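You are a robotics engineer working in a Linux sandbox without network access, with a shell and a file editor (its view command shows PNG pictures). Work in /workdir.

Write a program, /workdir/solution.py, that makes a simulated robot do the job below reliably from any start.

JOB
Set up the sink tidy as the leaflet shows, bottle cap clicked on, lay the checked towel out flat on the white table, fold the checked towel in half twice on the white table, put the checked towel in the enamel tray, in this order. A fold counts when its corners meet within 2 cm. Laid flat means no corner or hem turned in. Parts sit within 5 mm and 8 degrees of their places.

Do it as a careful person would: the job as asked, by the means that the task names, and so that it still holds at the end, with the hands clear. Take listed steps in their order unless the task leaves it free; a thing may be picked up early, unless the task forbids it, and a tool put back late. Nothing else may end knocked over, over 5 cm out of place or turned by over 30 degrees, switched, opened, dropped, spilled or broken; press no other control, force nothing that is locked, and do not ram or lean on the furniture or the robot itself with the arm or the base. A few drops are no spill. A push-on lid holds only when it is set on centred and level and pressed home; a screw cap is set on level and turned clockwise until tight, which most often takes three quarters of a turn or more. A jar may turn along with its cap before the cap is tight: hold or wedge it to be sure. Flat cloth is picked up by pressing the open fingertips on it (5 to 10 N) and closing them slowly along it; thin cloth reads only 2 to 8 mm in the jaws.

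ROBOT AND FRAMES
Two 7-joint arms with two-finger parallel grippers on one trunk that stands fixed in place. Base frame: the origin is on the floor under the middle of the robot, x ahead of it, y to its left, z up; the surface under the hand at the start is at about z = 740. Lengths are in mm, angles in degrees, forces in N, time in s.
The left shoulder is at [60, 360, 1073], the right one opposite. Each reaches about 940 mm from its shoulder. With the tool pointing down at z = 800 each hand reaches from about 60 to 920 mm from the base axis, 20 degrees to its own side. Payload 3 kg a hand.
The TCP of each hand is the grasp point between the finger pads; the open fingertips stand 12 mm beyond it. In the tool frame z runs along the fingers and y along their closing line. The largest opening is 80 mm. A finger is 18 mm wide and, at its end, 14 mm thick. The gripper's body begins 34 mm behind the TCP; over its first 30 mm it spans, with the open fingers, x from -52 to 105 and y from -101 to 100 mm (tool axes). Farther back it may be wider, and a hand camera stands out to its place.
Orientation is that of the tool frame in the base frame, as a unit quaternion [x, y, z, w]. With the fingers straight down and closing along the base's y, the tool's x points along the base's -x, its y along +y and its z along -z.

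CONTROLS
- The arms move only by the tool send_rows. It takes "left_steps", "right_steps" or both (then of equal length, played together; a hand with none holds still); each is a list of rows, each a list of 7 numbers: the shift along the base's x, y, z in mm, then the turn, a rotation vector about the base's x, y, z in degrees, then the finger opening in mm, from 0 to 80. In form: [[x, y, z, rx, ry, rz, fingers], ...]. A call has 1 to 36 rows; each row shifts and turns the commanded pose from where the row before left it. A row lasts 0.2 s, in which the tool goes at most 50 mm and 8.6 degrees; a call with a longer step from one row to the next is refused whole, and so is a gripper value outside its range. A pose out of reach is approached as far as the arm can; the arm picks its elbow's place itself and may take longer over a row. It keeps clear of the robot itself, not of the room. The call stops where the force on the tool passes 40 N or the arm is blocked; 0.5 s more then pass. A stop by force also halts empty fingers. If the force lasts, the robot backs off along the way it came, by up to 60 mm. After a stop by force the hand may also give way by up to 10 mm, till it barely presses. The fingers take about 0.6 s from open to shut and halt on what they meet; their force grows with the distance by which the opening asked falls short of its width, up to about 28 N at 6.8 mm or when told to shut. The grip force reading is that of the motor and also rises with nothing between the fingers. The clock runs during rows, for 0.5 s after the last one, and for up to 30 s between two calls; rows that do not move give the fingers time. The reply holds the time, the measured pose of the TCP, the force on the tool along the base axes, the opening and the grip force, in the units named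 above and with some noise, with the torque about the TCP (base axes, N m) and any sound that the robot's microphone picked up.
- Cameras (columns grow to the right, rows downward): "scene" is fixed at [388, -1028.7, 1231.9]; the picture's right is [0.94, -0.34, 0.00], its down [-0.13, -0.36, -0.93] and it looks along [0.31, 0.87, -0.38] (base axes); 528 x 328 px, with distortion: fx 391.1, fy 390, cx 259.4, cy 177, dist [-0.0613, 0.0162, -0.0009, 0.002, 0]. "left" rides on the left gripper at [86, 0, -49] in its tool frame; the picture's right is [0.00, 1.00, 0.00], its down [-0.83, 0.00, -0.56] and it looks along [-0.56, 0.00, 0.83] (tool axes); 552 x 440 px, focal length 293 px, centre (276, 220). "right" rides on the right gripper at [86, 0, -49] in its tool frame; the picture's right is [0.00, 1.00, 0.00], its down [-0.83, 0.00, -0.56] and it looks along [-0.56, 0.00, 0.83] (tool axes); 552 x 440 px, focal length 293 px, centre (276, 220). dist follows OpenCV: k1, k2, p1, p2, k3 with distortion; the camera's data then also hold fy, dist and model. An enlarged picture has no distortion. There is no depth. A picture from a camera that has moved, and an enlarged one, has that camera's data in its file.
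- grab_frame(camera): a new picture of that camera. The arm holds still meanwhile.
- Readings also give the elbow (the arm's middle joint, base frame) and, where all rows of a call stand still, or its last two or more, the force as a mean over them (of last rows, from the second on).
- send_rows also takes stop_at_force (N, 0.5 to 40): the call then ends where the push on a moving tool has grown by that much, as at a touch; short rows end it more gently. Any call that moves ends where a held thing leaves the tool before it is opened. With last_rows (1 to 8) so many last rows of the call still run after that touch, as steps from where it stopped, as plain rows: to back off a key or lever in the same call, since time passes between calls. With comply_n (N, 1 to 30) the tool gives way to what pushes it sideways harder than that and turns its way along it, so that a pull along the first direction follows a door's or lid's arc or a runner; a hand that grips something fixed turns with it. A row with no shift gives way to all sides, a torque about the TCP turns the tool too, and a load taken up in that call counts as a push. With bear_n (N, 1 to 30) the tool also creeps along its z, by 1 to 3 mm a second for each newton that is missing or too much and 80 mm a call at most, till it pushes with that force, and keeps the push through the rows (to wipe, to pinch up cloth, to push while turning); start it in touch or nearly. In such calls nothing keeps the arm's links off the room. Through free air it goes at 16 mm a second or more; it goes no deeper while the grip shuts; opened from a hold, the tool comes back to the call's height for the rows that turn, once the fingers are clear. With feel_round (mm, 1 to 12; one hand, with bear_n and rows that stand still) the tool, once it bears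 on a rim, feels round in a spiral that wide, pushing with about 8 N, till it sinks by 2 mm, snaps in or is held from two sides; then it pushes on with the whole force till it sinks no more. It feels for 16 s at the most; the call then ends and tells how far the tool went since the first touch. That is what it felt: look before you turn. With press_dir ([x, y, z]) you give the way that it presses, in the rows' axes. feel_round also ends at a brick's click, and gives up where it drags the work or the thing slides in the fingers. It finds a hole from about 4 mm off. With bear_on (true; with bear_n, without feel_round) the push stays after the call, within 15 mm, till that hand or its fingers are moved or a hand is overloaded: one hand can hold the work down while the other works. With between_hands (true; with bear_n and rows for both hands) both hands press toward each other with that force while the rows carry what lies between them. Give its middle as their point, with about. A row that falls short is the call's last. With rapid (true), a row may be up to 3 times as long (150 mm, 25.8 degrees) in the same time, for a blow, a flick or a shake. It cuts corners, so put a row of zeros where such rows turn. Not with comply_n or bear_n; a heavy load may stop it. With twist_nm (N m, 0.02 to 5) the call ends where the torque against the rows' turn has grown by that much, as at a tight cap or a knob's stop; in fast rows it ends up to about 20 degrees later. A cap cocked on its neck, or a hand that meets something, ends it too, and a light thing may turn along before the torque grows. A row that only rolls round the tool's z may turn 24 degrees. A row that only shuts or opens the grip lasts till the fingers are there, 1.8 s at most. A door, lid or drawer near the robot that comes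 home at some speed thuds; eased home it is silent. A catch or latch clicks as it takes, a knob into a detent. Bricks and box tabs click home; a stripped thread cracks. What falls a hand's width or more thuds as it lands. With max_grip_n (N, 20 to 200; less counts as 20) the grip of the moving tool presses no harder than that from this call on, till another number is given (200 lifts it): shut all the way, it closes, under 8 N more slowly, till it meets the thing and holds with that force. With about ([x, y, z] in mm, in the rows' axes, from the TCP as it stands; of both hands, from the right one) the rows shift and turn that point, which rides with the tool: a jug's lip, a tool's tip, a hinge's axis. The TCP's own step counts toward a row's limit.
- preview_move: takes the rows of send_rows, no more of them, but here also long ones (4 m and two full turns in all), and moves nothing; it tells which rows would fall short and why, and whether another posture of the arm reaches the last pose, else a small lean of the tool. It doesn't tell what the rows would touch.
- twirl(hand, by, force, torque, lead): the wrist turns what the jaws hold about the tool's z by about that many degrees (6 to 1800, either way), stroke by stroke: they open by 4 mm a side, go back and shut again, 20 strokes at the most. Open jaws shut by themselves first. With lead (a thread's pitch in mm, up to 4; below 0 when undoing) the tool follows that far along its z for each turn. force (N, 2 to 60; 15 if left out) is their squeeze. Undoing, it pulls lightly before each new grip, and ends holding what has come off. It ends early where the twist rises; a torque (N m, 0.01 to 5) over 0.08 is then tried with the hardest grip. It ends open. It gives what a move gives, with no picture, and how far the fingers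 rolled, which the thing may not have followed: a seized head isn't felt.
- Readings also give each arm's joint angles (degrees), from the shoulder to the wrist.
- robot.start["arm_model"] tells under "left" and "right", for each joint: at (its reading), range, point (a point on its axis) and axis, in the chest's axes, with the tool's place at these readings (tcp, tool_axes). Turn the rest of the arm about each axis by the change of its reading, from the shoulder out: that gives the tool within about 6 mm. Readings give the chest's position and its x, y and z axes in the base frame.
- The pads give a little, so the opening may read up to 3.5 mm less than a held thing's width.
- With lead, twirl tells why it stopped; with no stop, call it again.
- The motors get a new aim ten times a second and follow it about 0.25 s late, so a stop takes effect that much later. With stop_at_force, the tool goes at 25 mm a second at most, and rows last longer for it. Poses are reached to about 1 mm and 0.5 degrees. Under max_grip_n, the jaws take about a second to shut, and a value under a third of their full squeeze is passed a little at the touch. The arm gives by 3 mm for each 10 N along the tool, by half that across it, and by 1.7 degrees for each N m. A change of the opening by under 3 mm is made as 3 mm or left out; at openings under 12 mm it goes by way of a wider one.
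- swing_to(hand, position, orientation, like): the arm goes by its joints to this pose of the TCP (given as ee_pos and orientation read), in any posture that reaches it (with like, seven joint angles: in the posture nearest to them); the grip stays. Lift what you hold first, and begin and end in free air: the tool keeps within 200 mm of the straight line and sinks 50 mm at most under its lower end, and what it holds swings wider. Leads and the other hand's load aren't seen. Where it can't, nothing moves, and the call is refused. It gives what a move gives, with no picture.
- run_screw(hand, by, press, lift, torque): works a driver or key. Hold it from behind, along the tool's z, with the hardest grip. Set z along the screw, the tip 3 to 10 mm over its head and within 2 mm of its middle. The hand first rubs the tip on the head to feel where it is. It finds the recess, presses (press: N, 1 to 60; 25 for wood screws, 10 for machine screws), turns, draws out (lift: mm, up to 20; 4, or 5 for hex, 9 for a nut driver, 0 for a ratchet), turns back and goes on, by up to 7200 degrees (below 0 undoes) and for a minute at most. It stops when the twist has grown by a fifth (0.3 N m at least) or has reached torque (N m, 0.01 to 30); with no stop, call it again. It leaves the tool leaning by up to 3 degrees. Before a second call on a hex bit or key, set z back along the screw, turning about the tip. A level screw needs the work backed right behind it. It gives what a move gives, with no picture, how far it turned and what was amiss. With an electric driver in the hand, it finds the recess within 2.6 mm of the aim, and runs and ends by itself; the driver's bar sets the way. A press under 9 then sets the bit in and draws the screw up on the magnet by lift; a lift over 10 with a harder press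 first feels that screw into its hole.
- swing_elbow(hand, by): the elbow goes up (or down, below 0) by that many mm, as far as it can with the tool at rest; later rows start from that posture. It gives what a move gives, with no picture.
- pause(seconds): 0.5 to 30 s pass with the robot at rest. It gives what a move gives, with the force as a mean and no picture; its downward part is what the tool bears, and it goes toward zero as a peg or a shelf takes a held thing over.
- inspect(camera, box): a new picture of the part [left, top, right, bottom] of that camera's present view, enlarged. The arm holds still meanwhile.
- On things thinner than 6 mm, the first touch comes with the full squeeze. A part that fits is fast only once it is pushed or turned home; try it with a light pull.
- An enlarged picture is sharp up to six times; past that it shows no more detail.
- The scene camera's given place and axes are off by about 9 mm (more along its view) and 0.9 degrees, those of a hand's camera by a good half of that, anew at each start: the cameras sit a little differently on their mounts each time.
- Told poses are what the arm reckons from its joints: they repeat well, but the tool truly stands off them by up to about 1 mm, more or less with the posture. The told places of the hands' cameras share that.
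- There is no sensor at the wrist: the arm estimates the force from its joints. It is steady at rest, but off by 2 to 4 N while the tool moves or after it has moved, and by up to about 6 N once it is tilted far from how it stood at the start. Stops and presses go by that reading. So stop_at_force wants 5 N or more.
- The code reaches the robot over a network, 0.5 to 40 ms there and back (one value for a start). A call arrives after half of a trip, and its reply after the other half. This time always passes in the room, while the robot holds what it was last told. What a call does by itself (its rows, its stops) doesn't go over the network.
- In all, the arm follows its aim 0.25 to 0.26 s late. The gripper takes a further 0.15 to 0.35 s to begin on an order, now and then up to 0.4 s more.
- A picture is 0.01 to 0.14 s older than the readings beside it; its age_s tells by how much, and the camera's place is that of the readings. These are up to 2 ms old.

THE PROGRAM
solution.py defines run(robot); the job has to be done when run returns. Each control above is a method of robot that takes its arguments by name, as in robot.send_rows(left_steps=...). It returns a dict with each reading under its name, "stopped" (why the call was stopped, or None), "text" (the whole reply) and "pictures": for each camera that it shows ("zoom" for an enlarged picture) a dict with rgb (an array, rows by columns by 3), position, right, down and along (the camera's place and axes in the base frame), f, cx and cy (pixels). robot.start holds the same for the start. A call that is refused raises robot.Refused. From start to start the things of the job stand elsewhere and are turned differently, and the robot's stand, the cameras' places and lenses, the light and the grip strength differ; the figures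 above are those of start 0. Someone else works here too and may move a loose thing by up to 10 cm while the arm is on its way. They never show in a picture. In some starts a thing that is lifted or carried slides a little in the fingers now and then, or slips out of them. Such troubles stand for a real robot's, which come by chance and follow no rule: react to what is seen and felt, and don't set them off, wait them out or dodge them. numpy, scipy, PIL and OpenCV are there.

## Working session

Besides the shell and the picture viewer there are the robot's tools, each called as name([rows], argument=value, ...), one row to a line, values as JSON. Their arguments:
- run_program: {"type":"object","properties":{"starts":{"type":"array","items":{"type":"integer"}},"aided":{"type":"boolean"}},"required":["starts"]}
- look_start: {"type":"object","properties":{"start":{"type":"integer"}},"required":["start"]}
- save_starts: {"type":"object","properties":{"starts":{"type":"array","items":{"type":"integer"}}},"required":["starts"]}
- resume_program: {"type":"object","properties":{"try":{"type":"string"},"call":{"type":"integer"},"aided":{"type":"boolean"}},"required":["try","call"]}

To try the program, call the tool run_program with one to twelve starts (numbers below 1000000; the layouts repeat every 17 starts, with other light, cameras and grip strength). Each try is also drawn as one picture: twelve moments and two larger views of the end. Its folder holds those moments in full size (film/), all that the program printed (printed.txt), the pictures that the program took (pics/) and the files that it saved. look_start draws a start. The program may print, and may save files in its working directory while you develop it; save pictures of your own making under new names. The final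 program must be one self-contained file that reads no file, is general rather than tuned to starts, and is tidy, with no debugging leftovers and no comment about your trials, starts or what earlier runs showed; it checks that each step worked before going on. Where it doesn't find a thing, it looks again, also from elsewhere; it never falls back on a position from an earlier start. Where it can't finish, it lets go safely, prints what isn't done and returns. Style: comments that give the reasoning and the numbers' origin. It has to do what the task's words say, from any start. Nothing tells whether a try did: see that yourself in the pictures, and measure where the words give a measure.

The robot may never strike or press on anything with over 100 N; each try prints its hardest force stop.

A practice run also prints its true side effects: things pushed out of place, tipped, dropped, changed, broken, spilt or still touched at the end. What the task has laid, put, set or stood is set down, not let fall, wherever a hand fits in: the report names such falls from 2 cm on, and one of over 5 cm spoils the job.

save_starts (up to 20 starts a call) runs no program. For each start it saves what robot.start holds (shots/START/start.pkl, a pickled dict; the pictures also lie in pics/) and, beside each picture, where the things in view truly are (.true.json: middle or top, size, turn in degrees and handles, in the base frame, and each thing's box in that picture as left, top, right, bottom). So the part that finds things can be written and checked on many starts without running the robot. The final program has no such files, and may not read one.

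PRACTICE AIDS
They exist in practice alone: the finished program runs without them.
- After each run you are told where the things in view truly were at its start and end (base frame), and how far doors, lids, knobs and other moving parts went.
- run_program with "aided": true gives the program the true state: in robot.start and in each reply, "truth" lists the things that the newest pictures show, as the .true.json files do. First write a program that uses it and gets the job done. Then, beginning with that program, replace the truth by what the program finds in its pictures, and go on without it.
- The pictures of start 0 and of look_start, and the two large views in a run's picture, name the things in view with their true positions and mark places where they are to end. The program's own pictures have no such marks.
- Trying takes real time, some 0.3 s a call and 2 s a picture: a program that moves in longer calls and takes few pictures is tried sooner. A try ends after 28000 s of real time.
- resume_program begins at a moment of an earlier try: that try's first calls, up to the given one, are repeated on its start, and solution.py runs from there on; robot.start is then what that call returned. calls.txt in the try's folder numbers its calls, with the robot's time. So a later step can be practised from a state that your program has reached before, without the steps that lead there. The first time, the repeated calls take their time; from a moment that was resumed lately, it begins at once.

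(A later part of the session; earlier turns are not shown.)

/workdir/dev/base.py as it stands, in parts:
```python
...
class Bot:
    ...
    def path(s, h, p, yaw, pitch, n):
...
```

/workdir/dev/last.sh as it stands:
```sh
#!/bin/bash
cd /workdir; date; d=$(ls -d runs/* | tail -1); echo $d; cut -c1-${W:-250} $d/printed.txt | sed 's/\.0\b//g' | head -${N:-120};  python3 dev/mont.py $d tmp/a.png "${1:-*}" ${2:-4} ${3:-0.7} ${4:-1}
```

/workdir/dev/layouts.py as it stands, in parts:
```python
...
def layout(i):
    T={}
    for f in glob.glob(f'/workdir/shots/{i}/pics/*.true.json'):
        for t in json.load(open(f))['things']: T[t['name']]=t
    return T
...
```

```bash
mkdir -p /workdir/src && cd /workdir/src && cat > a_head.py <<'E'
import cv2
import numpy as np
from scipy import ndimage
from scipy.optimize import least_squares
from scipy.spatial.transform import Rotation

TABLE = 740.0
HANDS = ('left', 'right')
SHOULDER = {'left': np.array([60.0, 360.0]), 'right': np.array([60.0, -360.0])}
FINGERS_DOWN = Rotation.from_quat([0, 1, 0, 0])


class GiveUp(Exception):
    """A step could not be done."""


def heading(degrees):
    return np.array([np.cos(np.radians(degrees)), np.sin(np.radians(degrees))])


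def bearing(vector):
    return np.degrees(np.arctan2(vector[1], vector[0]))


def wrap(angle, middle=0.0, period=360.0):
    """The angle, changed by whole periods to lie nearest to middle."""
    return (angle - middle + period / 2) % period - period / 2 + middle


def unit(vector):
    return vector / np.linalg.norm(vector)


def pose(xy, z, yaw, pitch=0.0, roll=0.0):
    return np.array([xy[0], xy[1], z, yaw, pitch, roll], float)


def attitude(at):
    return Rotation.from_euler('ZYX', at[3:], degrees=True) * FINGERS_DOWN


E
cat > b_rig.py <<'E'
class Rig:
    """The robot, with the newest readings and the pose each hand was last told."""

    def __init__(self, robot):
        self.robot = robot
        self.state = dict(robot.start)
        self.aim = {hand: self.measured(hand) for hand in HANDS}
        self.grip = {hand: min(80.0, self.width(hand)) for hand in HANDS}

    def call(self, name, **arguments):
        reply = getattr(self.robot, name)(**arguments)
        self.state.update(reply)
        return reply

    def measured(self, hand):
        at = np.array(self.state[hand + '_ee_pos'], float)
        turn = Rotation.from_quat(self.state[hand + '_orientation']) * FINGERS_DOWN.inv()
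        yaw, pitch, roll = turn.as_euler('ZYX', degrees=True)
        return pose(at, at[2], wrap(yaw, middle_yaw(hand, at)), pitch, roll)

    def force(self, hand):
        return np.array(self.state[hand + '_wrist_force'], float)

    def width(self, hand):
        return self.state[hand + '_grip_width']

    def rows(self, legs):
        """Rows along straight legs; a leg is a dict of goals by hand, with its step in mm a row."""
        hands = [hand for hand in HANDS if any(hand in leg for leg in legs)]
        at = {hand: self.aim[hand] for hand in hands}
        rows = {hand: [] for hand in hands}
        for leg in legs:
            way = {hand: leg.get(hand, at[hand]) - at[hand] for hand in hands}
            count = max(max(np.linalg.norm(w[:3]) / leg.get('step', 45), np.abs(w[3:]).sum() / 8.2, 1)
                        for w in way.values())
            count = int(np.ceil(count))
            for hand in hands:
                for _ in range(count):
                    goal = at[hand] + way[hand] / count
                    turn = (attitude(goal) * attitude(at[hand]).inv()).as_rotvec(degrees=True)
                    rows[hand].append([float(v) for v in (*(goal - at[hand])[:3], *turn, self.grip[hand])])
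                    at[hand] = goal
        return rows, at

    def move(self, *legs, **options):
        """Runs the legs; returns why the motion was stopped, or None."""
        rows, goals = self.rows(legs)
        stopped = None
        for first in range(0, len(next(iter(rows.values()))), 36):
            steps = {hand + '_steps': rows[hand][first:first + 36] for hand in rows}
            reply = self.call('send_rows', **steps, **options)
            stopped = reply['stopped']
            if 'short' in reply['text']: print('   SHORT', [l[:200] for l in reply['text'].split('\n') if 'short' in l])
            if stopped:
                print('   STOP', stopped[:90])
                break
        for hand, goal in goals.items():
            reached = np.linalg.norm(self.measured(hand)[:3] - goal[:3]) < 6
            self.aim[hand] = goal if reached and not stopped else self.measured(hand)
        return stopped

    def go(self, hand, goal, step=45, **options):
        return self.move({hand: goal, 'step': step}, **options)

    def shift(self, hands, by, step=45, **options):
        leg = {hand: self.aim[hand] + np.r_[by, 0, 0, 0] for hand in hands}
        return self.move({**leg, 'step': step}, **options)

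    def jaws(self, hands, openings, **options):
        """One row for each opening, with the hands at rest."""
        steps = {hand + '_steps': [[0.0] * 6 + [float(w)] for w in openings] for hand in hands}
        self.grip.update({hand: float(openings[-1]) for hand in hands})
        return self.call('send_rows', **steps, **options)['stopped']


def middle_yaw(hand, xy):
    """The yaw at the middle of the last joint's range (-209 to 119 degrees)."""
    return bearing(xy[:2] - SHOULDER[hand]) + (45 if hand == 'right' else -45)


E
cat > z_dbg.py <<'E'
import pickle
class Dbg:
    n = 0
def snap(rig, cam, name=''):
    rep = rig.call('grab_frame', camera=cam)
    Dbg.n += 1
    if name: pickle.dump({'pic': rep['pictures'][cam], 'truth': rep.get('truth'), 'state': {k: v for k, v in rig.state.items() if k not in ('pictures', 'arm_model')}}, open(f'{Dbg.n:03d}_{name}.pkl', 'wb'))
    return rep['pictures'][cam]
TRUTH = {}
def truth(rig):
    TRUTH.update({t['name']: t for t in rig.state.get('truth') or []})
    return TRUTH
def tw(rig, tag=''):
    t = truth(rig)['checked towel']
    print(f"  [{rig.state['time_s']:.0f}] towel {tag}", np.array(t['own_corners']).astype(int).tolist(), t['top_z'], t['lies_open'])
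    return np.array(t['own_corners'])
def say(rig, tag, hands=HANDS):
    print(f"[{rig.state['time_s']:.0f}] {tag}:", '; '.join(f"{h[0]} p={rig.measured(h)[:3].round(1).tolist()} F={rig.force(h).tolist()} w={rig.width(h)}" for h in hands))
def rect(c, s, yaw):
    u, v = heading(yaw), heading(yaw + 90)
    return np.array([np.array(c[:2]) + i * s[0] / 2 * u + j * s[1] / 2 * v for i, j in ((-1, -1), (1, -1), (1, 1), (-1, 1))])
def pinch(rig, goals, opening=40, press=8.0):
    hands = list(goals)
    for h in hands: rig.grip[h] = opening
    at = lambda z: {h: np.r_[goals[h][:2], z, goals[h][3:]] for h in hands}
    rig.move(at(800), {**at(775), 'step': 13})
    zero = {h: rig.force(h)[2] for h in hands}
    rig.move({**at(757), 'step': 9})
    for k in range(8):
        lack = {h: press - (rig.force(h)[2] - zero[h]) for h in hands}
        if max(abs(v) for v in lack.values()) < 1.5: break
        rig.move({h: rig.aim[h] - np.r_[0, 0, np.clip(lack[h] / 3.3, -3, 2.5), 0, 0, 0] for h in hands})
    say(rig, f'pressed {k} {zero}', hands)
    ws = np.linspace(opening, 0, 11)[1:]
    st = rig.jaws(hands, ws)
    if st: print('   closing stopped', st[:60]); say(rig, 'st', hands); rig.jaws(hands, [0])
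    say(rig, 'pinched', hands)
def overview(rig, x, y, name):
    rig.grip['left'] = 80
    rig.move({'left': pose((x - 150, y), 1100, -180, 34), 'right': pose((450, -380), 1050, 90)})
    snap(rig, 'left', name)
    return tw(rig, name)
def near_far(c):
    c = c[:, :2]; o = np.argsort(c[:, 0]); n = c[o[:2]]; f = c[o[2:]]
    n = n[np.argsort(n[:, 1])]; f = f[np.argsort(f[:, 1])]
    return n[0], f[0], f[1], n[1]
E
cat > ../dev/f1.py <<'E'
def run(robot):
    rig = Rig(robot); T = truth(rig)
    front = T['white table']['top'][0] - 365
    rig.move({'left': pose((560, 330), 1100, 0, 25), 'right': pose((560, -300), 1100, 0, 25)})
    snap(rig, 'left', 'survey'); truth(rig); snap(rig, 'right', 'survey'); truth(rig)
    left = max(rect(T[n]['centre'], T[n]['size'], T[n]['yaw'])[:, 1].max() for n in ('sink tidy', 'dish sponge', 'brush cup', 'pot brush', 'soap bottle', 'bottle cap'))
    yc = left + 355
    t = T['enamel tray']; c = np.array(t['centre'][:2]); a = t['yaw']
    need = yc + 280 - rect(c, t['size'], a)[:, 1].min()
    print('front', front, 'yc', yc, 'slide', need)
    if need > 0:
        p = c + 116 * heading(a); rig.grip['left'] = 30
        rig.move({'left': pose(p, 860, a + 90)}, {'left': pose(p, 763, a + 90), 'step': 25})
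        rig.jaws(['left'], [0]); rig.shift(['left'], (0, need, 0), 20); say(rig, 'slid', ['left'])
        rig.jaws(['left'], [30]); rig.shift(['left'], (0, 0, 150)); print(truth(rig)['enamel tray'])
    c = np.array(T['checked towel']['corners']).mean(0)
    overview(rig, c[0], c[1], 'pleated')
    print(T['checked towel']['corners'])
    nr, fr, fl, nl = near_far(np.array(T['checked towel']['corners']))
    u = unit(fr + fl - nr - nl); v = np.array([-u[1], u[0]]); a = bearing(u)
    G = {'left': pose(nl + 28 * u - 15 * v, 880, a - 90), 'right': pose(nr + 28 * u + 15 * v, 880, a + 90)}
    rig.move(G); snap(rig, 'left', 'corner'); snap(rig, 'right', 'corner')
    pinch(rig, G)
    def two(x, z, half, step, lean=0):
        return {'left': pose((x, yc + half), z, -90, 0, -lean), 'right': pose((x, yc - half), z, 90, 0, lean), 'step': step}
    half = np.linalg.norm(G['left'][:2] - G['right'][:2]) / 2
    rig.shift(HANDS, (20, 0, 100), 25); say(rig, 'lifted')
    rig.move(two(front + 200, 1130, 150, 30, 20), two(front + 350, 1130, 170, 30, 35)); tw(rig)
    print(attitude(rig.measured('left')).apply([0, 0, 1]), attitude(rig.measured('right')).apply([0, 0, 1]))
    rig.move(two(front + 350, 1130, 235, 5, 35), stop_at_force=5); say(rig, 'stretched'); tw(rig); snap(rig, 'scene')
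    half = (rig.measured('left')[1] - rig.measured('right')[1]) / 2 - 4
    rig.move(two(front + 350, 1110, half, 20, 35), two(front + 30, 800, half, 30), two(front - 10, 760, half, 15)); tw(rig, 'laid')
    rig.jaws(HANDS, [20, 40]); rig.shift(HANDS, (0, 0, 120))
    nr, fr, fl, nl = near_far(overview(rig, front + 150, yc, 'pass1'))
    u = unit(fr + fl - nr - nl); v = np.array([-u[1], u[0]]); a = bearing(u)
    G = {'left': pose(fl - 25 * u - 15 * v, 880, a - 90), 'right': pose(fr - 25 * u + 15 * v, 880, a + 90)}
    rig.move(G); snap(rig, 'left', 'corner'); snap(rig, 'right', 'corner')
    pinch(rig, G)
    half = np.linalg.norm(G['left'][:2] - G['right'][:2]) / 2
    rig.shift(HANDS, (-20, 0, 100), 25); say(rig, 'lifted')
    rig.move(two(front + 60, 1080, half, 30), two(front - 25, 1120, half, 25)); tw(rig, 'hang')
    rig.move(two(front - 25, 1120, 238, 5), stop_at_force=5); say(rig, 'stretched'); tw(rig); snap(rig, 'scene')
    half = (rig.measured('left')[1] - rig.measured('right')[1]) / 2 - 3
    rig.move(two(front - 25, 1020, half, 25), two(front + 200, 790, half, 25), two(front + 330, 770, half, 20), two(front + 340, 757, half, 8)); tw(rig, 'laid'); say(rig, 'laid')
    rig.jaws(HANDS, [20, 40]); rig.shift(HANDS, (0, 0, 120))
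    overview(rig, front + 185, yc, 'pass2')
E
cd /workdir; cat > dev/mk.sh <<'E'
#!/bin/bash
cd /workdir; cat src/a_head.py src/b_rig.py src/z_dbg.py dev/$1.py > solution.py; python3 -m py_compile solution.py; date
E
chmod +x dev/mk.sh; dev/mk.sh f1; python3 - <<'E'
exec(open('/workdir/solution.py').read())
print(attitude(pose((0,0),0,90,0,35)).apply([0,0,1]),attitude(pose((0,0),0,-90,0,-35)).apply([0,0,1]))
E
```

```text
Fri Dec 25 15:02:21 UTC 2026
[-5.73576436e-01  5.55111512e-17 -8.19152044e-01] [-5.73576436e-01 -5.55111512e-17 -8.19152044e-01]
```

```bash
cd /workdir; sed -i "s/z, -90, 0, -lean), 'right': pose((x, yc - half), z, 90, 0, lean)/z, -90, 0, lean), 'right': pose((x, yc - half), z, 90, 0, -lean)/" dev/f1.py; dev/mk.sh f1
```

```text
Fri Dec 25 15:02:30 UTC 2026
```

run_program(starts=[9,10,13], aided=true)

```text
start 9: the program ran to its end; ended at 90 s after 49 calls; force stops 0; side effects: none; picture: runs/013_start9/film.png
truly, at the start (base frame, mm): sink tidy middle [607.0, -199.0, 756.0], turned 22.0 degrees; dish sponge middle [711.0, -361.0, 769.0], turned 92.0 degrees; brush cup middle [454.0, -204.0, 773.0], turned 21.0 degrees; pot brush middle [613.0, -357.0, 790.0], turned 174.0 degrees; soap bottle middle [570.0, -459.0, 797.0], turned 115.0 degrees; bottle cap middle [339.0, -458.0, 753.0], turned 97.0 degrees; checked towel middle [565.0, 65.0, 753.0], its own corners [[374.0, 39.0, 741.0], [664.0, -111.0, 741.0], [754.0, 87.0, 743.0], [465.0, 242.0, 741.0]], 39% lying open; white table top [675.0, 20.0, 740.0], turned 90.0 degrees; towel tray top [630.0, 354.0, 744.0], turned -98.0 degrees; sink tidy leaflet middle [891.0, -318.0, 873.0], turned -80.0 degrees; enamel tray middle [630.0, 354.0, 754.0], turned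 -98.0 degrees
truly, at the end (base frame, mm): sink tidy middle [607.0, -199.0, 756.0], turned 22.0 degrees; dish sponge middle [711.0, -361.0, 769.0], turned 92.0 degrees; brush cup middle [454.0, -204.0, 773.0], turned 21.0 degrees; pot brush middle [613.0, -357.0, 790.0], turned 174.0 degrees; soap bottle middle [570.0, -459.0, 797.0], turned 115.0 degrees; bottle cap middle [339.0, -458.0, 753.0], turned 97.0 degrees; checked towel middle [518.0, 233.0, 744.0], its own corners [[337.0, 70.0, 741.0], [649.0, 63.0, 741.0], [648.0, 397.0, 741.0], [344.0, 468.0, 741.0]], 76% lying open; white table top [675.0, 20.0, 740.0], turned 90.0 degrees
: the held thing left the tool; 
[29] st: l p=[489.0, 218.8, 755.1] F=[-0.3, 1.7, 2.6] w=4.5; r p=[408.2, 40.3, 757.8] F=[-0.2, 1.6, 3.4] w=6.7
[30] pinched: l p=[488.9, 218.6, 755.4] F=[0.7, 2.3, 2.9] w=2.5; r p=[408.0, 40.3, 757.9] F=[0.4, 2.1, 3.0] w=6.7
[31] lifted: l p=[508.7, 218.7, 854.1] F=[2.0, 0.8, -1.4] w=2.5; r p=[427.6, 39.0, 855.6] F=[0.3, 2.4, -0.1] w=2.5
  [36] towel  [[683, 35, 1040], [624, 78, 816], [702, 425, 829], [656, 405, 1095]] 1136.0 0.14
[ 0.57319558 -0.00162561 -0.81941698] [ 0.57064199  0.00134904 -0.82119784]
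   STOP stopped in row 4 (right hand): the force on the tool changed by as much as was asked; the 
[37] stretched: l p=[663.6, 413.6, 1133.3] F=[0.1, 0.3, 2.6] w=2.5; r p=[661.5, 57.5, 1134.3] F=[-1.0, 2.3, 0.1] w=2.5
  [37] towel  [[679, 27, 1039], [641, 46, 817], [715, 430, 829], [656, 413, 1095]] 1133.0 0.15
  [45] towel laid [[372, 16, 741], [582, 59, 741], [593, 418, 741], [298, 428, 721]] 769.0 0.72
   SHORT ['left hand out of reach, approached as far as the arm can: row 2 (row 2: joint 4 at its end (1 is at the shoulder); short by 29.0 mm and 0.0 degrees)']
   SHORT ['left hand out of reach, approached as far as the arm can: row 1 (row 1: joint 4 at its end (1 is at the shoulder); short by 19.0 mm and 5.0 degrees)']
  [54] towel pass1 [[371, 15, 741], [582, 59, 741], [593, 418, 741], [294, 443, 713]] 768.0 0.71
[63] pressed 4 {'left': np.float64(1.1), 'right': np.float64(-0.4)}: l p=[568.7, 401.9, 754.9] F=[-0.2, -0.7, 8.4] w=39.8; r p=[556.7, 73.2, 754.9] F=[-2.1, -0.2, 6.3] w=39.5
[71] pinched: l p=[569.0, 402.2, 754.9] F=[1.0, 1.8, 9.2] w=4.5; r p=[556.6, 73.5, 754.8] F=[1.2, 2.0, 2.7] w=3.4
[73] lifted: l p=[548.7, 402.6, 851.7] F=[0.5, 0.4, -0.2] w=3.6; r p=[536.0, 72.8, 851.8] F=[-0.5, 0.8, -1.3] w=3.1
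  [76] towel hang [[285, 142, 802], [315, 91, 1099], [289, 395, 1089], [255, 446, 814]] 1128.0 0.15
   STOP stopped in row 4 (left hand): the force on the tool changed by as much as was asked; the c
[78] stretched: l p=[284.5, 411.1, 1119.7] F=[2.0, -0.3, 0.7] w=3.6; r p=[285.2, 62.5, 1119.8] F=[-1.1, 1.9, -1.1] w=2.8
  [78] towel  [[310, 77, 794], [309, 76, 1083], [289, 404, 1090], [260, 460, 814]] 1127.0 0.14
  [84] towel laid [[337, 70, 741], [653, 65, 741], [651, 397, 741], [344, 468, 741]] 767.0 0.74
[84] laid: l p=[650.2, 407.5, 757.3] F=[1.4, -0.7, 1.9] w=3.6; r p=[650.5, 65.2, 758.3] F=[-2.3, 1.9, 4.1] w=3.4
  [90] towel pass2 [[337, 70, 741], [649, 63, 741], [648, 397, 741], [344, 468, 741]] 767.0 0.76

start 10: the program ran to its end; ended at 90 s after 47 calls; force stops 0; side effects: none; picture: runs/013_start10/film.png
truly, at the start (base frame, mm): sink tidy middle [581.0, -275.0, 756.0], turned 75.0 degrees; dish sponge middle [733.0, -298.0, 769.0], turned -147.0 degrees; brush cup middle [833.0, -188.0, 773.0], turned 158.0 degrees; pot brush middle [667.0, -513.0, 790.0], turned 166.0 degrees; soap bottle middle [564.0, -446.0, 797.0], turned -83.0 degrees; bottle cap middle [598.0, -522.0, 753.0], turned 57.0 degrees; checked towel middle [678.0, 27.0, 753.0], its own corners [[527.0, -92.0, 741.0], [852.0, -75.0, 741.0], [831.0, 138.0, 742.0], [501.0, 128.0, 741.0]], 40% lying open; white table top [825.0, 20.0, 740.0], turned 90.0 degrees; towel tray top [690.0, 390.0, 744.0], turned -78.0 degrees; enamel tray middle [690.0, 390.0, 754.0], turned -78.0 degrees
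truly, at the end (base frame, mm): sink tidy middle [581.0, -275.0, 756.0], turned 75.0 degrees; dish sponge middle [733.0, -298.0, 769.0], turned -147.0 degrees; brush cup middle [833.0, -188.0, 773.0], turned 158.0 degrees; pot brush middle [667.0, -513.0, 790.0], turned 166.0 degrees; soap bottle middle [564.0, -446.0, 797.0], turned -83.0 degrees; bottle cap middle [598.0, -522.0, 753.0], turned 57.0 degrees; checked towel middle [652.0, 191.0, 741.0], its own corners [[495.0, -74.0, 741.0], [833.0, -61.0, 741.0], [813.0, 446.0, 744.0], [471.0, 436.0, 741.0]], 99% lying open; white table top [825.0, 20.0, 740.0], turned 90.0 degrees
41]] 780.0 0.4
[[502.0, 136.0, 754.0], [527.0, -92.0, 741.0], [852.0, -75.0, 741.0], [831.0, 138.0, 742.0]]
[27] pressed 4 {'left': np.float64(0.2), 'right': np.float64(0.3)}: l p=[532.6, 121.0, 754.6] F=[-0.8, 0.3, 9.0] w=40.0; r p=[555.4, -76.9, 756.1] F=[0.3, 0.0, 8.1] w=40.3
[37] pinched: l p=[532.7, 121.3, 754.7] F=[-0.9, -0.4, 8.1] w=2.2; r p=[555.3, -76.7, 756.2] F=[-0.9, 1.1, 7.2] w=3.8
[38] lifted: l p=[552.0, 121.4, 852.1] F=[-0.2, 0.0, -0.5] w=2.2; r p=[574.8, -77.2, 852.7] F=[-1.3, 0.5, -2.8] w=2.9
  [43] towel  [[802, 30, 1061], [874, 43, 817], [863, 382, 827], [805, 371, 1095]] 1138.0 0.14
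[ 5.73550391e-01 -3.52397152e-04 -8.19170205e-01] [ 5.72098703e-01  5.78113888e-04 -8.20184576e-01]
   STOP stopped in row 4 (left hand): the force on the tool changed by as much as was asked; the c
[44] stretched: l p=[811.4, 381.6, 1130.5] F=[-1.7, -2.2, -0.3] w=1.9; r p=[810.6, 21.6, 1131.3] F=[-0.1, 1.3, -2.6] w=2.9
  [44] towel  [[799, 21, 1063], [836, 20, 816], [845, 388, 824], [804, 383, 1094]] 1139.0 0.09
  [49] towel laid [[519, -3, 743], [748, 58, 755], [743, 422, 755], [450, 367, 725]] 778.0 0.68
  [57] towel pass1 [[524, -8, 741], [749, 55, 755], [743, 423, 755], [447, 393, 692]] 782.0 0.69
[65] pressed 3 {'left': np.float64(0.6), 'right': np.float64(-1.1)}: l p=[722.8, 405.5, 753.9] F=[-1.6, 1.1, 7.7] w=40.0; r p=[723.2, 64.6, 756.9] F=[-1.3, -1.4, 5.8] w=40.0
[69] pinched: l p=[722.5, 405.2, 753.9] F=[0.4, 0.7, 6.3] w=1.6; r p=[722.8, 65.2, 756.7] F=[-1.7, -0.2, 4.4] w=1.9
[71] lifted: l p=[701.4, 405.2, 851.1] F=[-0.3, 1.3, 0.9] w=1.6; r p=[702.3, 64.8, 853.3] F=[-1.2, 0.6, -0.1] w=1.9
  [74] towel hang [[386, -20, 827], [442, 17, 1141], [437, 395, 1107], [423, 421, 795]] 1141.0 0.24
   STOP stopped in row 13 (right hand): the force on the tool changed by as much as was asked; the
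[78] stretched: l p=[436.1, 426.5, 1119.8] F=[-0.2, 0.2, 0.0] w=1.6; r p=[435.4, -20.7, 1118.2] F=[1.4, -0.3, -0.5] w=1.9
  [78] towel  [[384, -51, 820], [443, -36, 1140], [437, 447, 1106], [421, 424, 791]] 1140.0 0.15
   SHORT ['right hand out of reach, approached as far as the arm can: row 24 (row 24: the arm is stretched; short by 6.0 mm and 0.0 degrees)']
  [83] towel laid [[496, -75, 741], [791, -34, 793], [791, 444, 756], [471, 436, 741]] 793.0 0.94
[83] laid: l p=[790.1, 423.1, 769.7] F=[-0.2, 0.3, 0.1] w=1.6; r p=[784.2, -18.7, 771.2] F=[-0.8, 0.0, -1.8] w=1.9
  [90] towel pass2 [[495, -74, 741], [833, -61, 741], [813, 446, 744], [471, 436, 741]] 756.0 0.99

start 13: the program ran to its end; ended at 98 s after 57 calls; force stops 0; side effects: none; picture: runs/013_start13/film.png
truly, at the start (base frame, mm): sink tidy middle [422.0, -391.0, 756.0], turned -86.0 degrees; dish sponge middle [534.0, -273.0, 769.0], turned -12.0 degrees; brush cup middle [565.0, -406.0, 773.0], turned 86.0 degrees; pot brush middle [330.0, -244.0, 790.0], turned -163.0 degrees; soap bottle middle [418.0, -130.0, 797.0], turned 108.0 degrees; bottle cap middle [294.0, -412.0, 753.0], turned -124.0 degrees; checked towel middle [533.0, 79.0, 753.0], its own corners [[353.0, 10.0, 741.0], [668.0, -71.0, 741.0], [711.0, 141.0, 742.0], [395.0, 227.0, 741.0]], 39% lying open; white table top [625.0, 70.0, 740.0], turned 90.0 degrees; towel tray top [564.0, 404.0, 744.0], turned -69.0 degrees; enamel tray middle [564.0, 404.0, 754.0], turned -69.0 degrees; sink tidy leaflet middle [820.0, -266.0, 873.0], turned -98.0 degrees
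truly, at the end (base frame, mm): sink tidy middle [422.0, -391.0, 756.0], turned -86.0 degrees; dish sponge middle [534.0, -273.0, 769.0], turned -12.0 degrees; brush cup middle [565.0, -406.0, 773.0], turned 86.0 degrees; pot brush middle [330.0, -244.0, 790.0], turned -163.0 degrees; soap bottle middle [418.0, -130.0, 797.0], turned 108.0 degrees; bottle cap middle [294.0, -412.0, 753.0], turned -124.0 degrees; checked towel middle [450.0, 84.0, 751.0], its own corners [[240.0, 27.0, 726.0], [537.0, 98.0, 769.0], [634.0, 120.0, 741.0], [581.0, 16.0, 747.0]], 30% lying open; white table top [625.0, 70.0, 740.0], turned 90.0 degrees; towel tray top [565.0, 707.0, 744.0], turned -69.0 degrees; sink tidy leaflet middle [820.0, -266.0, 873.0], turned -98.0 degrees
 136, 833], [636, 119, 741], [628, 86, 770]] 1137.0 0.1
[ 5.72096712e-01 -4.24089483e-04 -8.20186059e-01] [ 0.57209442 -0.00127226 -0.82018678]
[45] stretched: l p=[609.1, 492.7, 1129.4] F=[-0.9, 0.4, -1.4] w=0.0; r p=[610.2, 23.4, 1130.4] F=[1.7, -0.4, 1.8] w=5.2
  [45] towel  [[622, 24, 1114], [596, 80, 832], [636, 120, 741], [626, 16, 771]] 1137.0 0.11
  [51] towel laid [[251, 30, 740], [536, 97, 769], [634, 120, 741], [581, 16, 748]] 798.0 0.29
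   SHORT ['left hand out of reach, approached as far as the arm can: row 1 (row 1: joint 4 at its end (1 is at the shoulder); short by 7.0 mm and 0.0 degrees)']
   SHORT ['left hand out of reach, approached as far as the arm can: row 1 (row 1: joint 4 at its end (1 is at the shoulder); short by 23.0 mm and 6.0 degrees)']
  [55] towel pass1 [[240, 27, 726], [537, 98, 769], [634, 120, 741], [581, 16, 747]] 797.0 0.3
   SHORT ['left hand out of reach, approached as far as the arm can: row 9 (row 9: the arm would meet the other arm; short by 32.0 mm and 0.0 degrees)']
   SHORT ['left hand out of reach, approached as far as the arm can: row 3 (row 3: the arm would meet the other arm; short by 43.0 mm and 0.0 degrees)']
   SHORT ['left hand out of reach, approached as far as the arm can: row 2 (row 2: the arm would meet the other arm; short by 4.0 mm and 0.0 degrees)']
[69] pressed 7 {'left': np.float64(0.6), 'right': np.float64(-1.3)}: l p=[560.9, 156.0, 799.7] F=[-0.6, -0.5, 1.3] w=40.0; r p=[540.5, 28.8, 790.9] F=[0.4, 0.8, -0.7] w=39.8
[74] pinched: l p=[560.9, 156.0, 799.7] F=[-0.7, -0.3, 0.9] w=0.0; r p=[540.6, 28.8, 790.8] F=[0.3, 0.4, -0.7] w=0.0
[76] lifted: l p=[540.3, 156.7, 900.1] F=[-0.8, -1.7, -1.1] w=0.0; r p=[520.4, 28.9, 890.9] F=[2.5, 0.1, -0.6] w=0.0
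  [80] towel hang [[240, 27, 726], [537, 98, 769], [634, 120, 741], [581, 16, 747]] 794.0 0.3
[88] stretched: l p=[234.7, 492.1, 1119.3] F=[0.2, -0.6, 0.2] w=0.0; r p=[234.9, 22.8, 1120.4] F=[0.5, 0.8, -0.1] w=0.0
  [88] towel  [[240, 27, 726], [537, 98, 769], [634, 120, 741], [581, 16, 747]] 794.0 0.3
   SHORT ["left hand out of reach, approached as far as the arm can: row 9 (row 9: the arm would meet the robot's body; short by 23.0 mm and 0.0 degrees)"]
  [91] towel laid [[240, 27, 726], [537, 98, 769], [634, 120, 741], [581, 16, 747]] 794.0 0.3
[91] laid: l p=[287.8, 485.2, 965.4] F=[-1.1, -0.8, 1.3] w=0.0; r p=[304.4, 28.1, 949.4] F=[0.1, 0.4, -1.8] w=0.0
  [98] towel pass2 [[240, 27, 726], [537, 98, 769], [634, 120, 741], [581, 16, 747]] 794.0 0.3
```

```bash
ls /workdir/runs
```

```text
002_start1
003_start0
004_start0
005_start3
006_start3
007_start3
008_start3
009_start3
010_start6
011_start6
012_start6
013_start10
013_start13
013_start9
```

```bash
cd /workdir; ls -la --time-style=full-iso runs/013_*/printed.txt runs/013_*/pics/000_left.png; for s in 9 10 13; do head -14 runs/013_start$s/printed.txt | cut -c1-220; done; cat > dev/pk.py <<'E'
import sys,glob,pickle,cv2,numpy as np,os
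# usage: pk.py cols scale glob...
cols=int(sys.argv[1]); sc=float(sys.argv[2]); ims=[]
for g in sys.argv[3:]:
  for f in sorted(glob.glob(g)):
    im=pickle.load(open(f,'rb'))['pic']['rgb'][:,:,::-1] if f.endswith('pkl') else cv2.imread(f)
    c=np.zeros((440,552,3),np.uint8); h,w=min(440,im.shape[0]),min(552,im.shape[1]); c[:h,:w]=im[:h,:w]
    c=cv2.resize(c,None,fx=sc,fy=sc,interpolation=cv2.INTER_AREA if sc<1 else cv2.INTER_CUBIC)
    cv2.putText(c,f.split('/')[1][4:]+' '+os.path.basename(f)[:-4],(5,14),0,0.45,(0,255,255),1); ims.append(c)
while len(ims)%cols: ims.append(ims[0]*0)
cv2.imwrite('tmp/a.png',np.vstack([np.hstack(ims[i:i+cols]) for i in range(0,len(ims),cols)]))
E
python3 dev/pk.py 3 0.9 'runs/013_start9/*_p*.pkl' 'runs/013_start10/*_p*.pkl' 'runs/013_start13/*_p*.pkl'
```

```text
-rw-r--r-- 1 agent agent 313171 1970-01-01 00:00:00.000000000 +0000 runs/013_start10/pics/000_left.png
-rw-r--r-- 1 agent agent   2845 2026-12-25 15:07:03.001576413 +0000 runs/013_start10/printed.txt
-rw-r--r-- 1 agent agent 369008 1970-01-01 00:00:00.000000000 +0000 runs/013_start13/pics/000_left.png
-rw-r--r-- 1 agent agent   3393 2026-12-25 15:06:35.875380510 +0000 runs/013_start13/printed.txt
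-rw-r--r-- 1 agent agent 276160 1970-01-01 00:00:00.000000000 +0000 runs/013_start9/pics/000_left.png
-rw-r--r-- 1 agent agent   3172 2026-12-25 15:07:16.369493954 +0000 runs/013_start9/printed.txt
front 310.0 yc 236.21442628761446 slide 300.8386205183595
[9] slid: l p=[614.1, 539.8, 762.9] F=[2.1, 0.0, 2.1] w=2.8
{'name': 'enamel tray', 'centre': [629.0, 655.0, 754.0], 'size': [235.0, 320.0, 28.0], 'yaw': -98.0, 'tilt': 0, 'foot_top_z': [740.0, 768.0]}
  [17] towel pleated [[374, 39, 741], [664, -111, 741], [754, 87, 743], [465, 242, 741]] 781.0 0.39
[[374.0, 39.0, 741.0], [664.0, -111.0, 741.0], [754.0, 87.0, 743.0], [468.0, 246.0, 755.0]]
[26] pressed 4 {'left': np.float64(-0.1), 'right': np.float64(2.2)}: l p=[487.8, 218.6, 754.8] F=[0.7, 0.9, 6.8] w=39.8; r p=[407.1, 38.6, 755.3] F=[-0.5, -1.1, 9.6] w=40.0
   closing stopped stopped in row 9 (left hand): the held thing left the tool; 
[29] st: l p=[489.0, 218.8, 755.1] F=[-0.3, 1.7, 2.6] w=4.5; r p=[408.2, 40.3, 757.8] F=[-0.2, 1.6, 3.4] w=6.7
[30] pinched: l p=[488.9, 218.6, 755.4] F=[0.7, 2.3, 2.9] w=2.5; r p=[408.0, 40.3, 757.9] F=[0.4, 2.1, 3.0] w=6.7
[31] lifted: l p=[508.7, 218.7, 854.1] F=[2.0, 0.8, -1.4] w=2.5; r p=[427.6, 39.0, 855.6] F=[0.3, 2.4, -0.1] w=2.5
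  [36] towel  [[683, 35, 1040], [624, 78, 816], [702, 425, 829], [656, 405, 1095]] 1136.0 0.14
[ 0.57319558 -0.00162561 -0.81941698] [ 0.57064199  0.00134904 -0.82119784]
   STOP stopped in row 4 (right hand): the force on the tool changed by as much as was asked; the 
[37] stretched: l p=[663.6, 413.6, 1133.3] F=[0.1, 0.3, 2.6] w=2.5; r p=[661.5, 57.5, 1134.3] F=[-1.0, 2.3, 0.1] w=2.5
front 460.0 yc 202.14834209553288 slide 240.3465557125965
[8] slid: l p=[713.7, 517.4, 763.0] F=[1.0, 0.3, 1.2] w=2.9
{'name': 'enamel tray', 'centre': [690.0, 631.0, 754.0], 'size': [235.0, 320.0, 28.0], 'yaw': -78.0, 'tilt': 0, 'foot_top_z': [740.0, 768.0]}
  [16] towel pleated [[527, -92, 741], [852, -75, 741], [831, 138, 742], [501, 128, 741]] 780.0 0.4
[[502.0, 136.0, 754.0], [527.0, -92.0, 741.0], [852.0, -75.0, 741.0], [831.0, 138.0, 742.0]]
[27] pressed 4 {'left': np.float64(0.2), 'right': np.float64(0.3)}: l p=[532.6, 121.0, 754.6] F=[-0.8, 0.3, 9.0] w=40.0; r p=[555.4, -76.9, 756.1] F=[0.3, 0.0, 8.1] w=40.3
[37] pinched: l p=[532.7, 121.3, 754.7] F=[-0.9, -0.4, 8.1] w=2.2; r p=[555.3, -76.7, 756.2] F=[-0.9, 1.1, 7.2] w=3.8
[38] lifted: l p=[552.0, 121.4, 852.1] F=[-0.2, 0.0, -0.5] w=2.2; r p=[574.8, -77.2, 852.7] F=[-1.3, 0.5, -2.8] w=2.9
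  [43] towel  [[802, 30, 1061], [874, 43, 817], [863, 382, 827], [805, 371, 1095]] 1138.0 0.14
[ 5.73550391e-01 -3.52397152e-04 -8.19170205e-01] [ 5.72098703e-01  5.78113888e-04 -8.20184576e-01]
   STOP stopped in row 4 (left hand): the force on the tool changed by as much as was asked; the c
[44] stretched: l p=[811.4, 381.6, 1130.5] F=[-1.7, -2.2, -0.3] w=1.9; r p=[810.6, 21.6, 1131.3] F=[-0.1, 1.3, -2.6] w=2.9
  [44] towel  [[799, 21, 1063], [836, 20, 816], [845, 388, 824], [804, 383, 1094]] 1139.0 0.09
  [49] towel laid [[519, -3, 743], [748, 58, 755], [743, 422, 755], [450, 367, 725]] 778.0 0.68
front 260.0 yc 259.0219847880927 slide 302.0565568287619
[9] slid: l p=[605.6, 597.8, 763.0] F=[0.7, -0.8, 1.6] w=2.9
{'name': 'enamel tray', 'centre': [565.0, 707.0, 754.0], 'size': [235.0, 320.0, 28.0], 'yaw': -69.0, 'tilt': 0, 'foot_top_z': [740.0, 768.0]}
  [18] towel pleated [[353, 10, 741], [668, -71, 741], [711, 141, 742], [395, 227, 741]] 780.0 0.39
[[353.0, 10.0, 741.0], [668.0, -71.0, 741.0], [711.0, 141.0, 742.0], [398.0, 234.0, 754.0]]
[30] pressed 7 {'left': np.float64(0.6), 'right': np.float64(-0.1)}: l p=[420.1, 211.4, 754.4] F=[0.6, 0.0, 4.0] w=40.0; r p=[383.7, 16.8, 755.6] F=[-1.4, 1.3, 8.9] w=40.0
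[36] pinched: l p=[420.4, 211.1, 754.5] F=[-0.5, 0.4, 4.8] w=0.0; r p=[384.6, 17.1, 755.6] F=[0.8, 1.5, 10.9] w=6.2
[38] lifted: l p=[439.8, 211.3, 851.5] F=[-0.6, 0.1, -0.3] w=0.0; r p=[403.4, 16.5, 851.0] F=[1.7, 0.1, -1.6] w=5.2
  [42] towel  [[622, 89, 1114], [586, 136, 833], [636, 119, 741], [628, 86, 770]] 1137.0 0.1
[ 5.72096712e-01 -4.24089483e-04 -8.20186059e-01] [ 0.57209442 -0.00127226 -0.82018678]
[45] stretched: l p=[609.1, 492.7, 1129.4] F=[-0.9, 0.4, -1.4] w=0.0; r p=[610.2, 23.4, 1130.4] F=[1.7, -0.4, 1.8] w=5.2
  [45] towel  [[622, 24, 1114], [596, 80, 832], [636, 120, 741], [626, 16, 771]] 1137.0 0.11
  [51] towel laid [[251, 30, 740], [536, 97, 769], [634, 120, 741], [581, 16, 748]] 798.0 0.29
   SHORT ['left hand out of reach, approached as far as the arm can: row 1 (row 1: joint 4 at its end (1 is at the shoulder); short by 7.0 mm and 0.0 degrees)']
```

View /workdir/tmp/a.png

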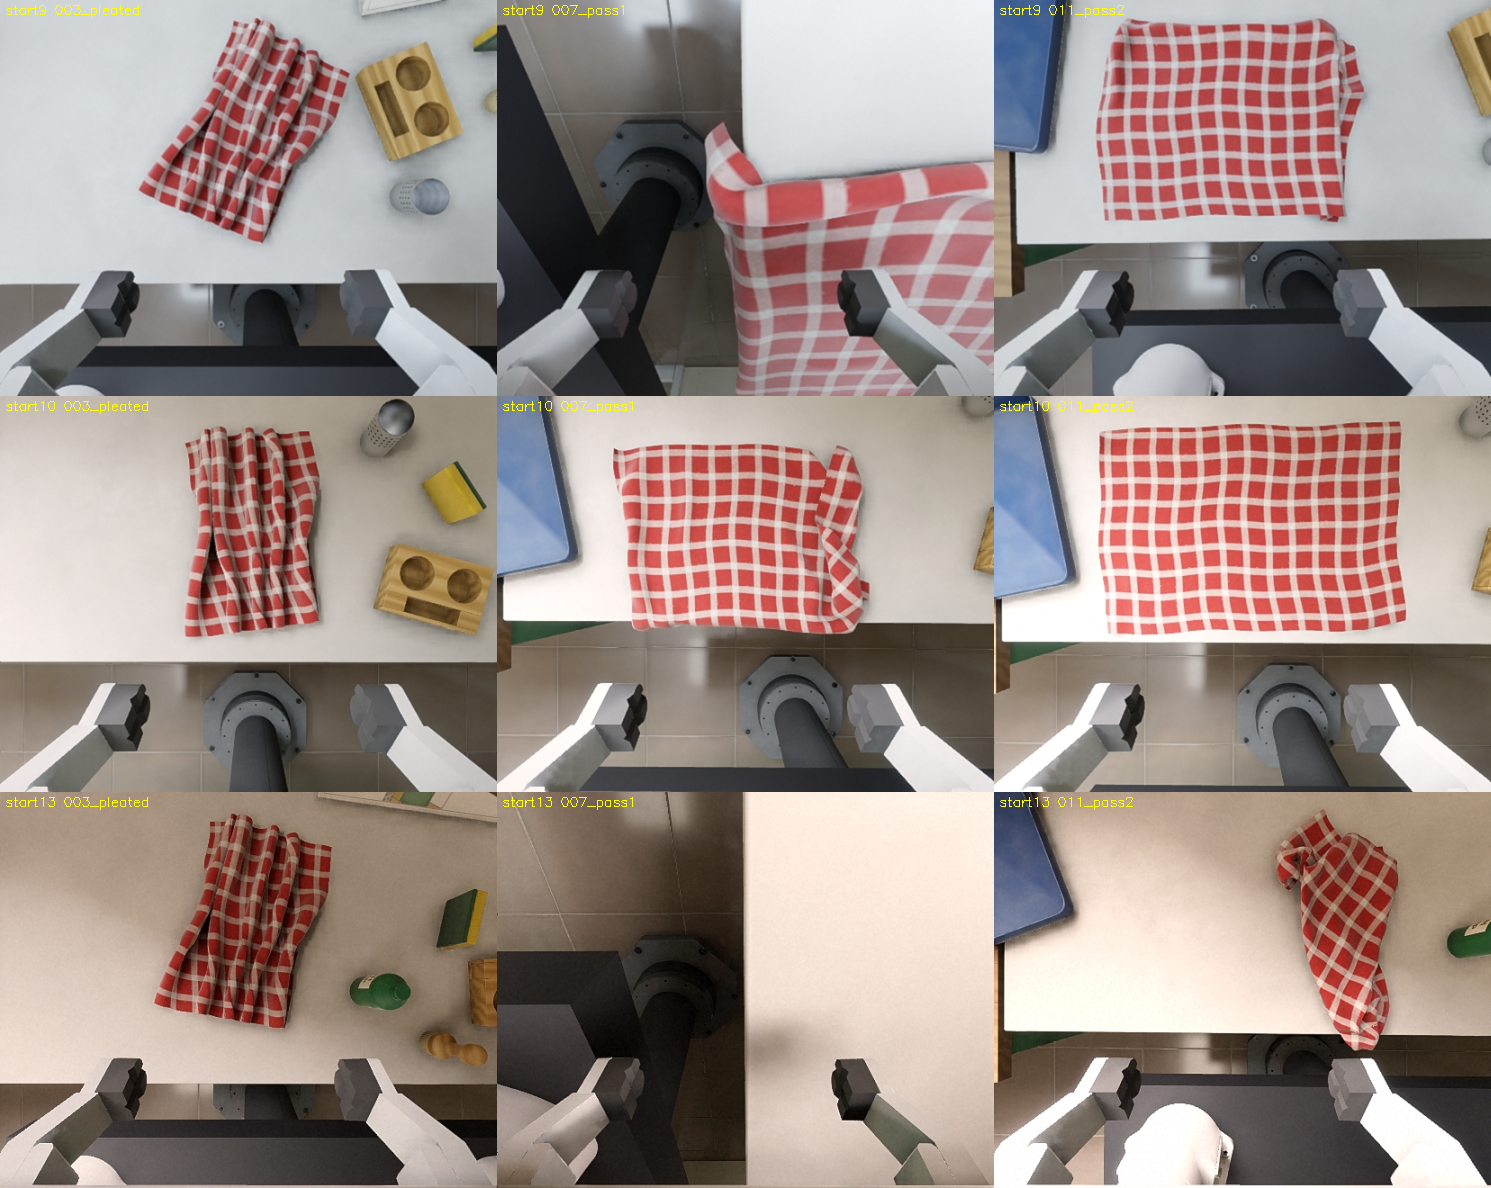

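```bash
cd /workdir; python3 dev/pk.py 4 0.8 'runs/013_start13/00[45]_corner.pkl' 'runs/013_start9/00[45]_corner.pkl' 'runs/013_start9/0*[890]_corner.pkl' 'runs/013_start10/0*[890]_corner.pkl'; sed -n 14,26p runs/013_start13/calls.txt | cut -c1-200
```

```text
14 23.8 s send_rows
15 24.7 s send_rows
16 25.4 s send_rows
17 26.2 s send_rows
18 26.9 s send_rows
19 27.6 s send_rows
20 28.4 s send_rows
21 29.1 s send_rows
22 29.8 s send_rows
23 30.5 s send_rows
24 36.3 s send_rows
25 37.8 s send_rows
26 42.1 s send_rows
```

View /workdir/tmp/a.png

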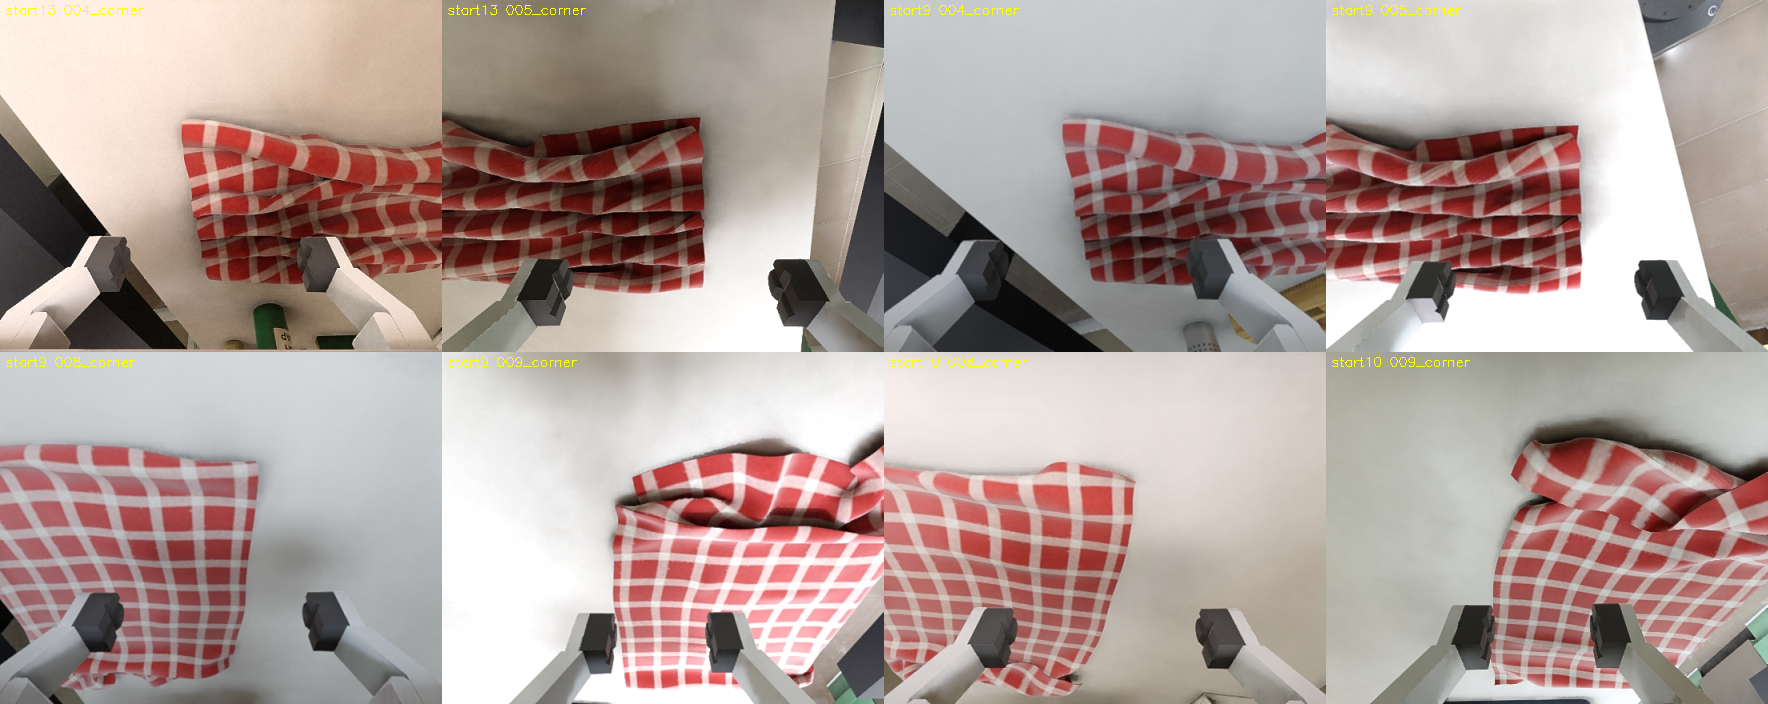

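```bash
cd /workdir; python3 - <<'E'
import sys,pickle,cv2,numpy as np
sys.path.insert(0,'dev')
from layouts import *
for i in range(17):
    T=layout(i); c=np.array(T['checked towel']['own_corners'])[:,:2]; f=T['white table']['top'][0]-365
    d=[np.linalg.norm(c[1]-(60,-360)),np.linalg.norm(c[2]-(60,360))]
    print(i,f,(c[:,0]-f).astype(int),np.round(d), np.round(np.degrees(np.arctan2(*(c[1]-c[0])[::-1]))), np.round([np.linalg.norm(c[k]-c[(k+1)%4]) for k in range(4)]))
a=pickle.load(open('runs/013_start10/003_pleated.pkl','rb'))['pic']['rgb'][20:280,180:380,::-1]
b=pickle.load(open('runs/013_start9/005_corner.pkl','rb'))['pic']['rgb'][120:380,0:340,::-1]
cv2.imwrite('tmp/a.png',cv2.resize(np.hstack([a,b]),None,fx=3,fy=3,interpolation=cv2.INTER_CUBIC))
E
```

```text
0 310.0 [ 98 419 373  46] [778. 634.] 10.0 [326. 211. 330. 222.]
1 410.0 [ 96 422 402  74] [863. 762.] 2.0 [326. 216. 328. 222.]
2 410.0 [ 57 361 429 125] [759. 818.] -21.0 [326. 216. 328. 222.]
3 410.0 [132 458 451 120] [858. 830.] 0.0 [326. 211. 331. 222.]
4 410.0 [ 56 381 358  30] [777. 748.] 3.0 [325. 217. 328. 224.]
5 310.0 [ 77 392 437 123] [720. 711.] -15.0 [327. 216. 327. 221.]
6 260.0 [ 81 407 398  67] [727. 607.] -0.0 [326. 214. 331. 219.]
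7 360.0 [ 40 355 398  83] [699. 747.] -14.0 [325. 215. 327. 222.]
8 410.0 [ 55 375 405  83] [790. 780.] -10.0 [325. 214. 329. 224.]
9 310.0 [ 64 354 444 155] [653. 746.] -27.0 [326. 217. 328. 222.]
10 460.0 [ 67 392 371  41] [842. 802.] 3.0 [325. 214. 330. 222.]
11 360.0 [120 445 420  89] [794. 757.] 5.0 [326. 213. 331. 222.]
12 360.0 [ 87 388 460 160] [744. 795.] -23.0 [326. 216. 327. 222.]
13 260.0 [ 93 408 451 135] [673. 687.] -14.0 [325. 216. 327. 221.]
14 360.0 [151 463 393  75] [821. 726.] 16.0 [325. 215. 329. 222.]
15 360.0 [115 424 348  31] [843. 654.] 18.0 [326. 214. 331. 224.]
16 310.0 [ 84 399 336  13] [748. 603.] 15.0 [326. 214. 333. 221.]
```

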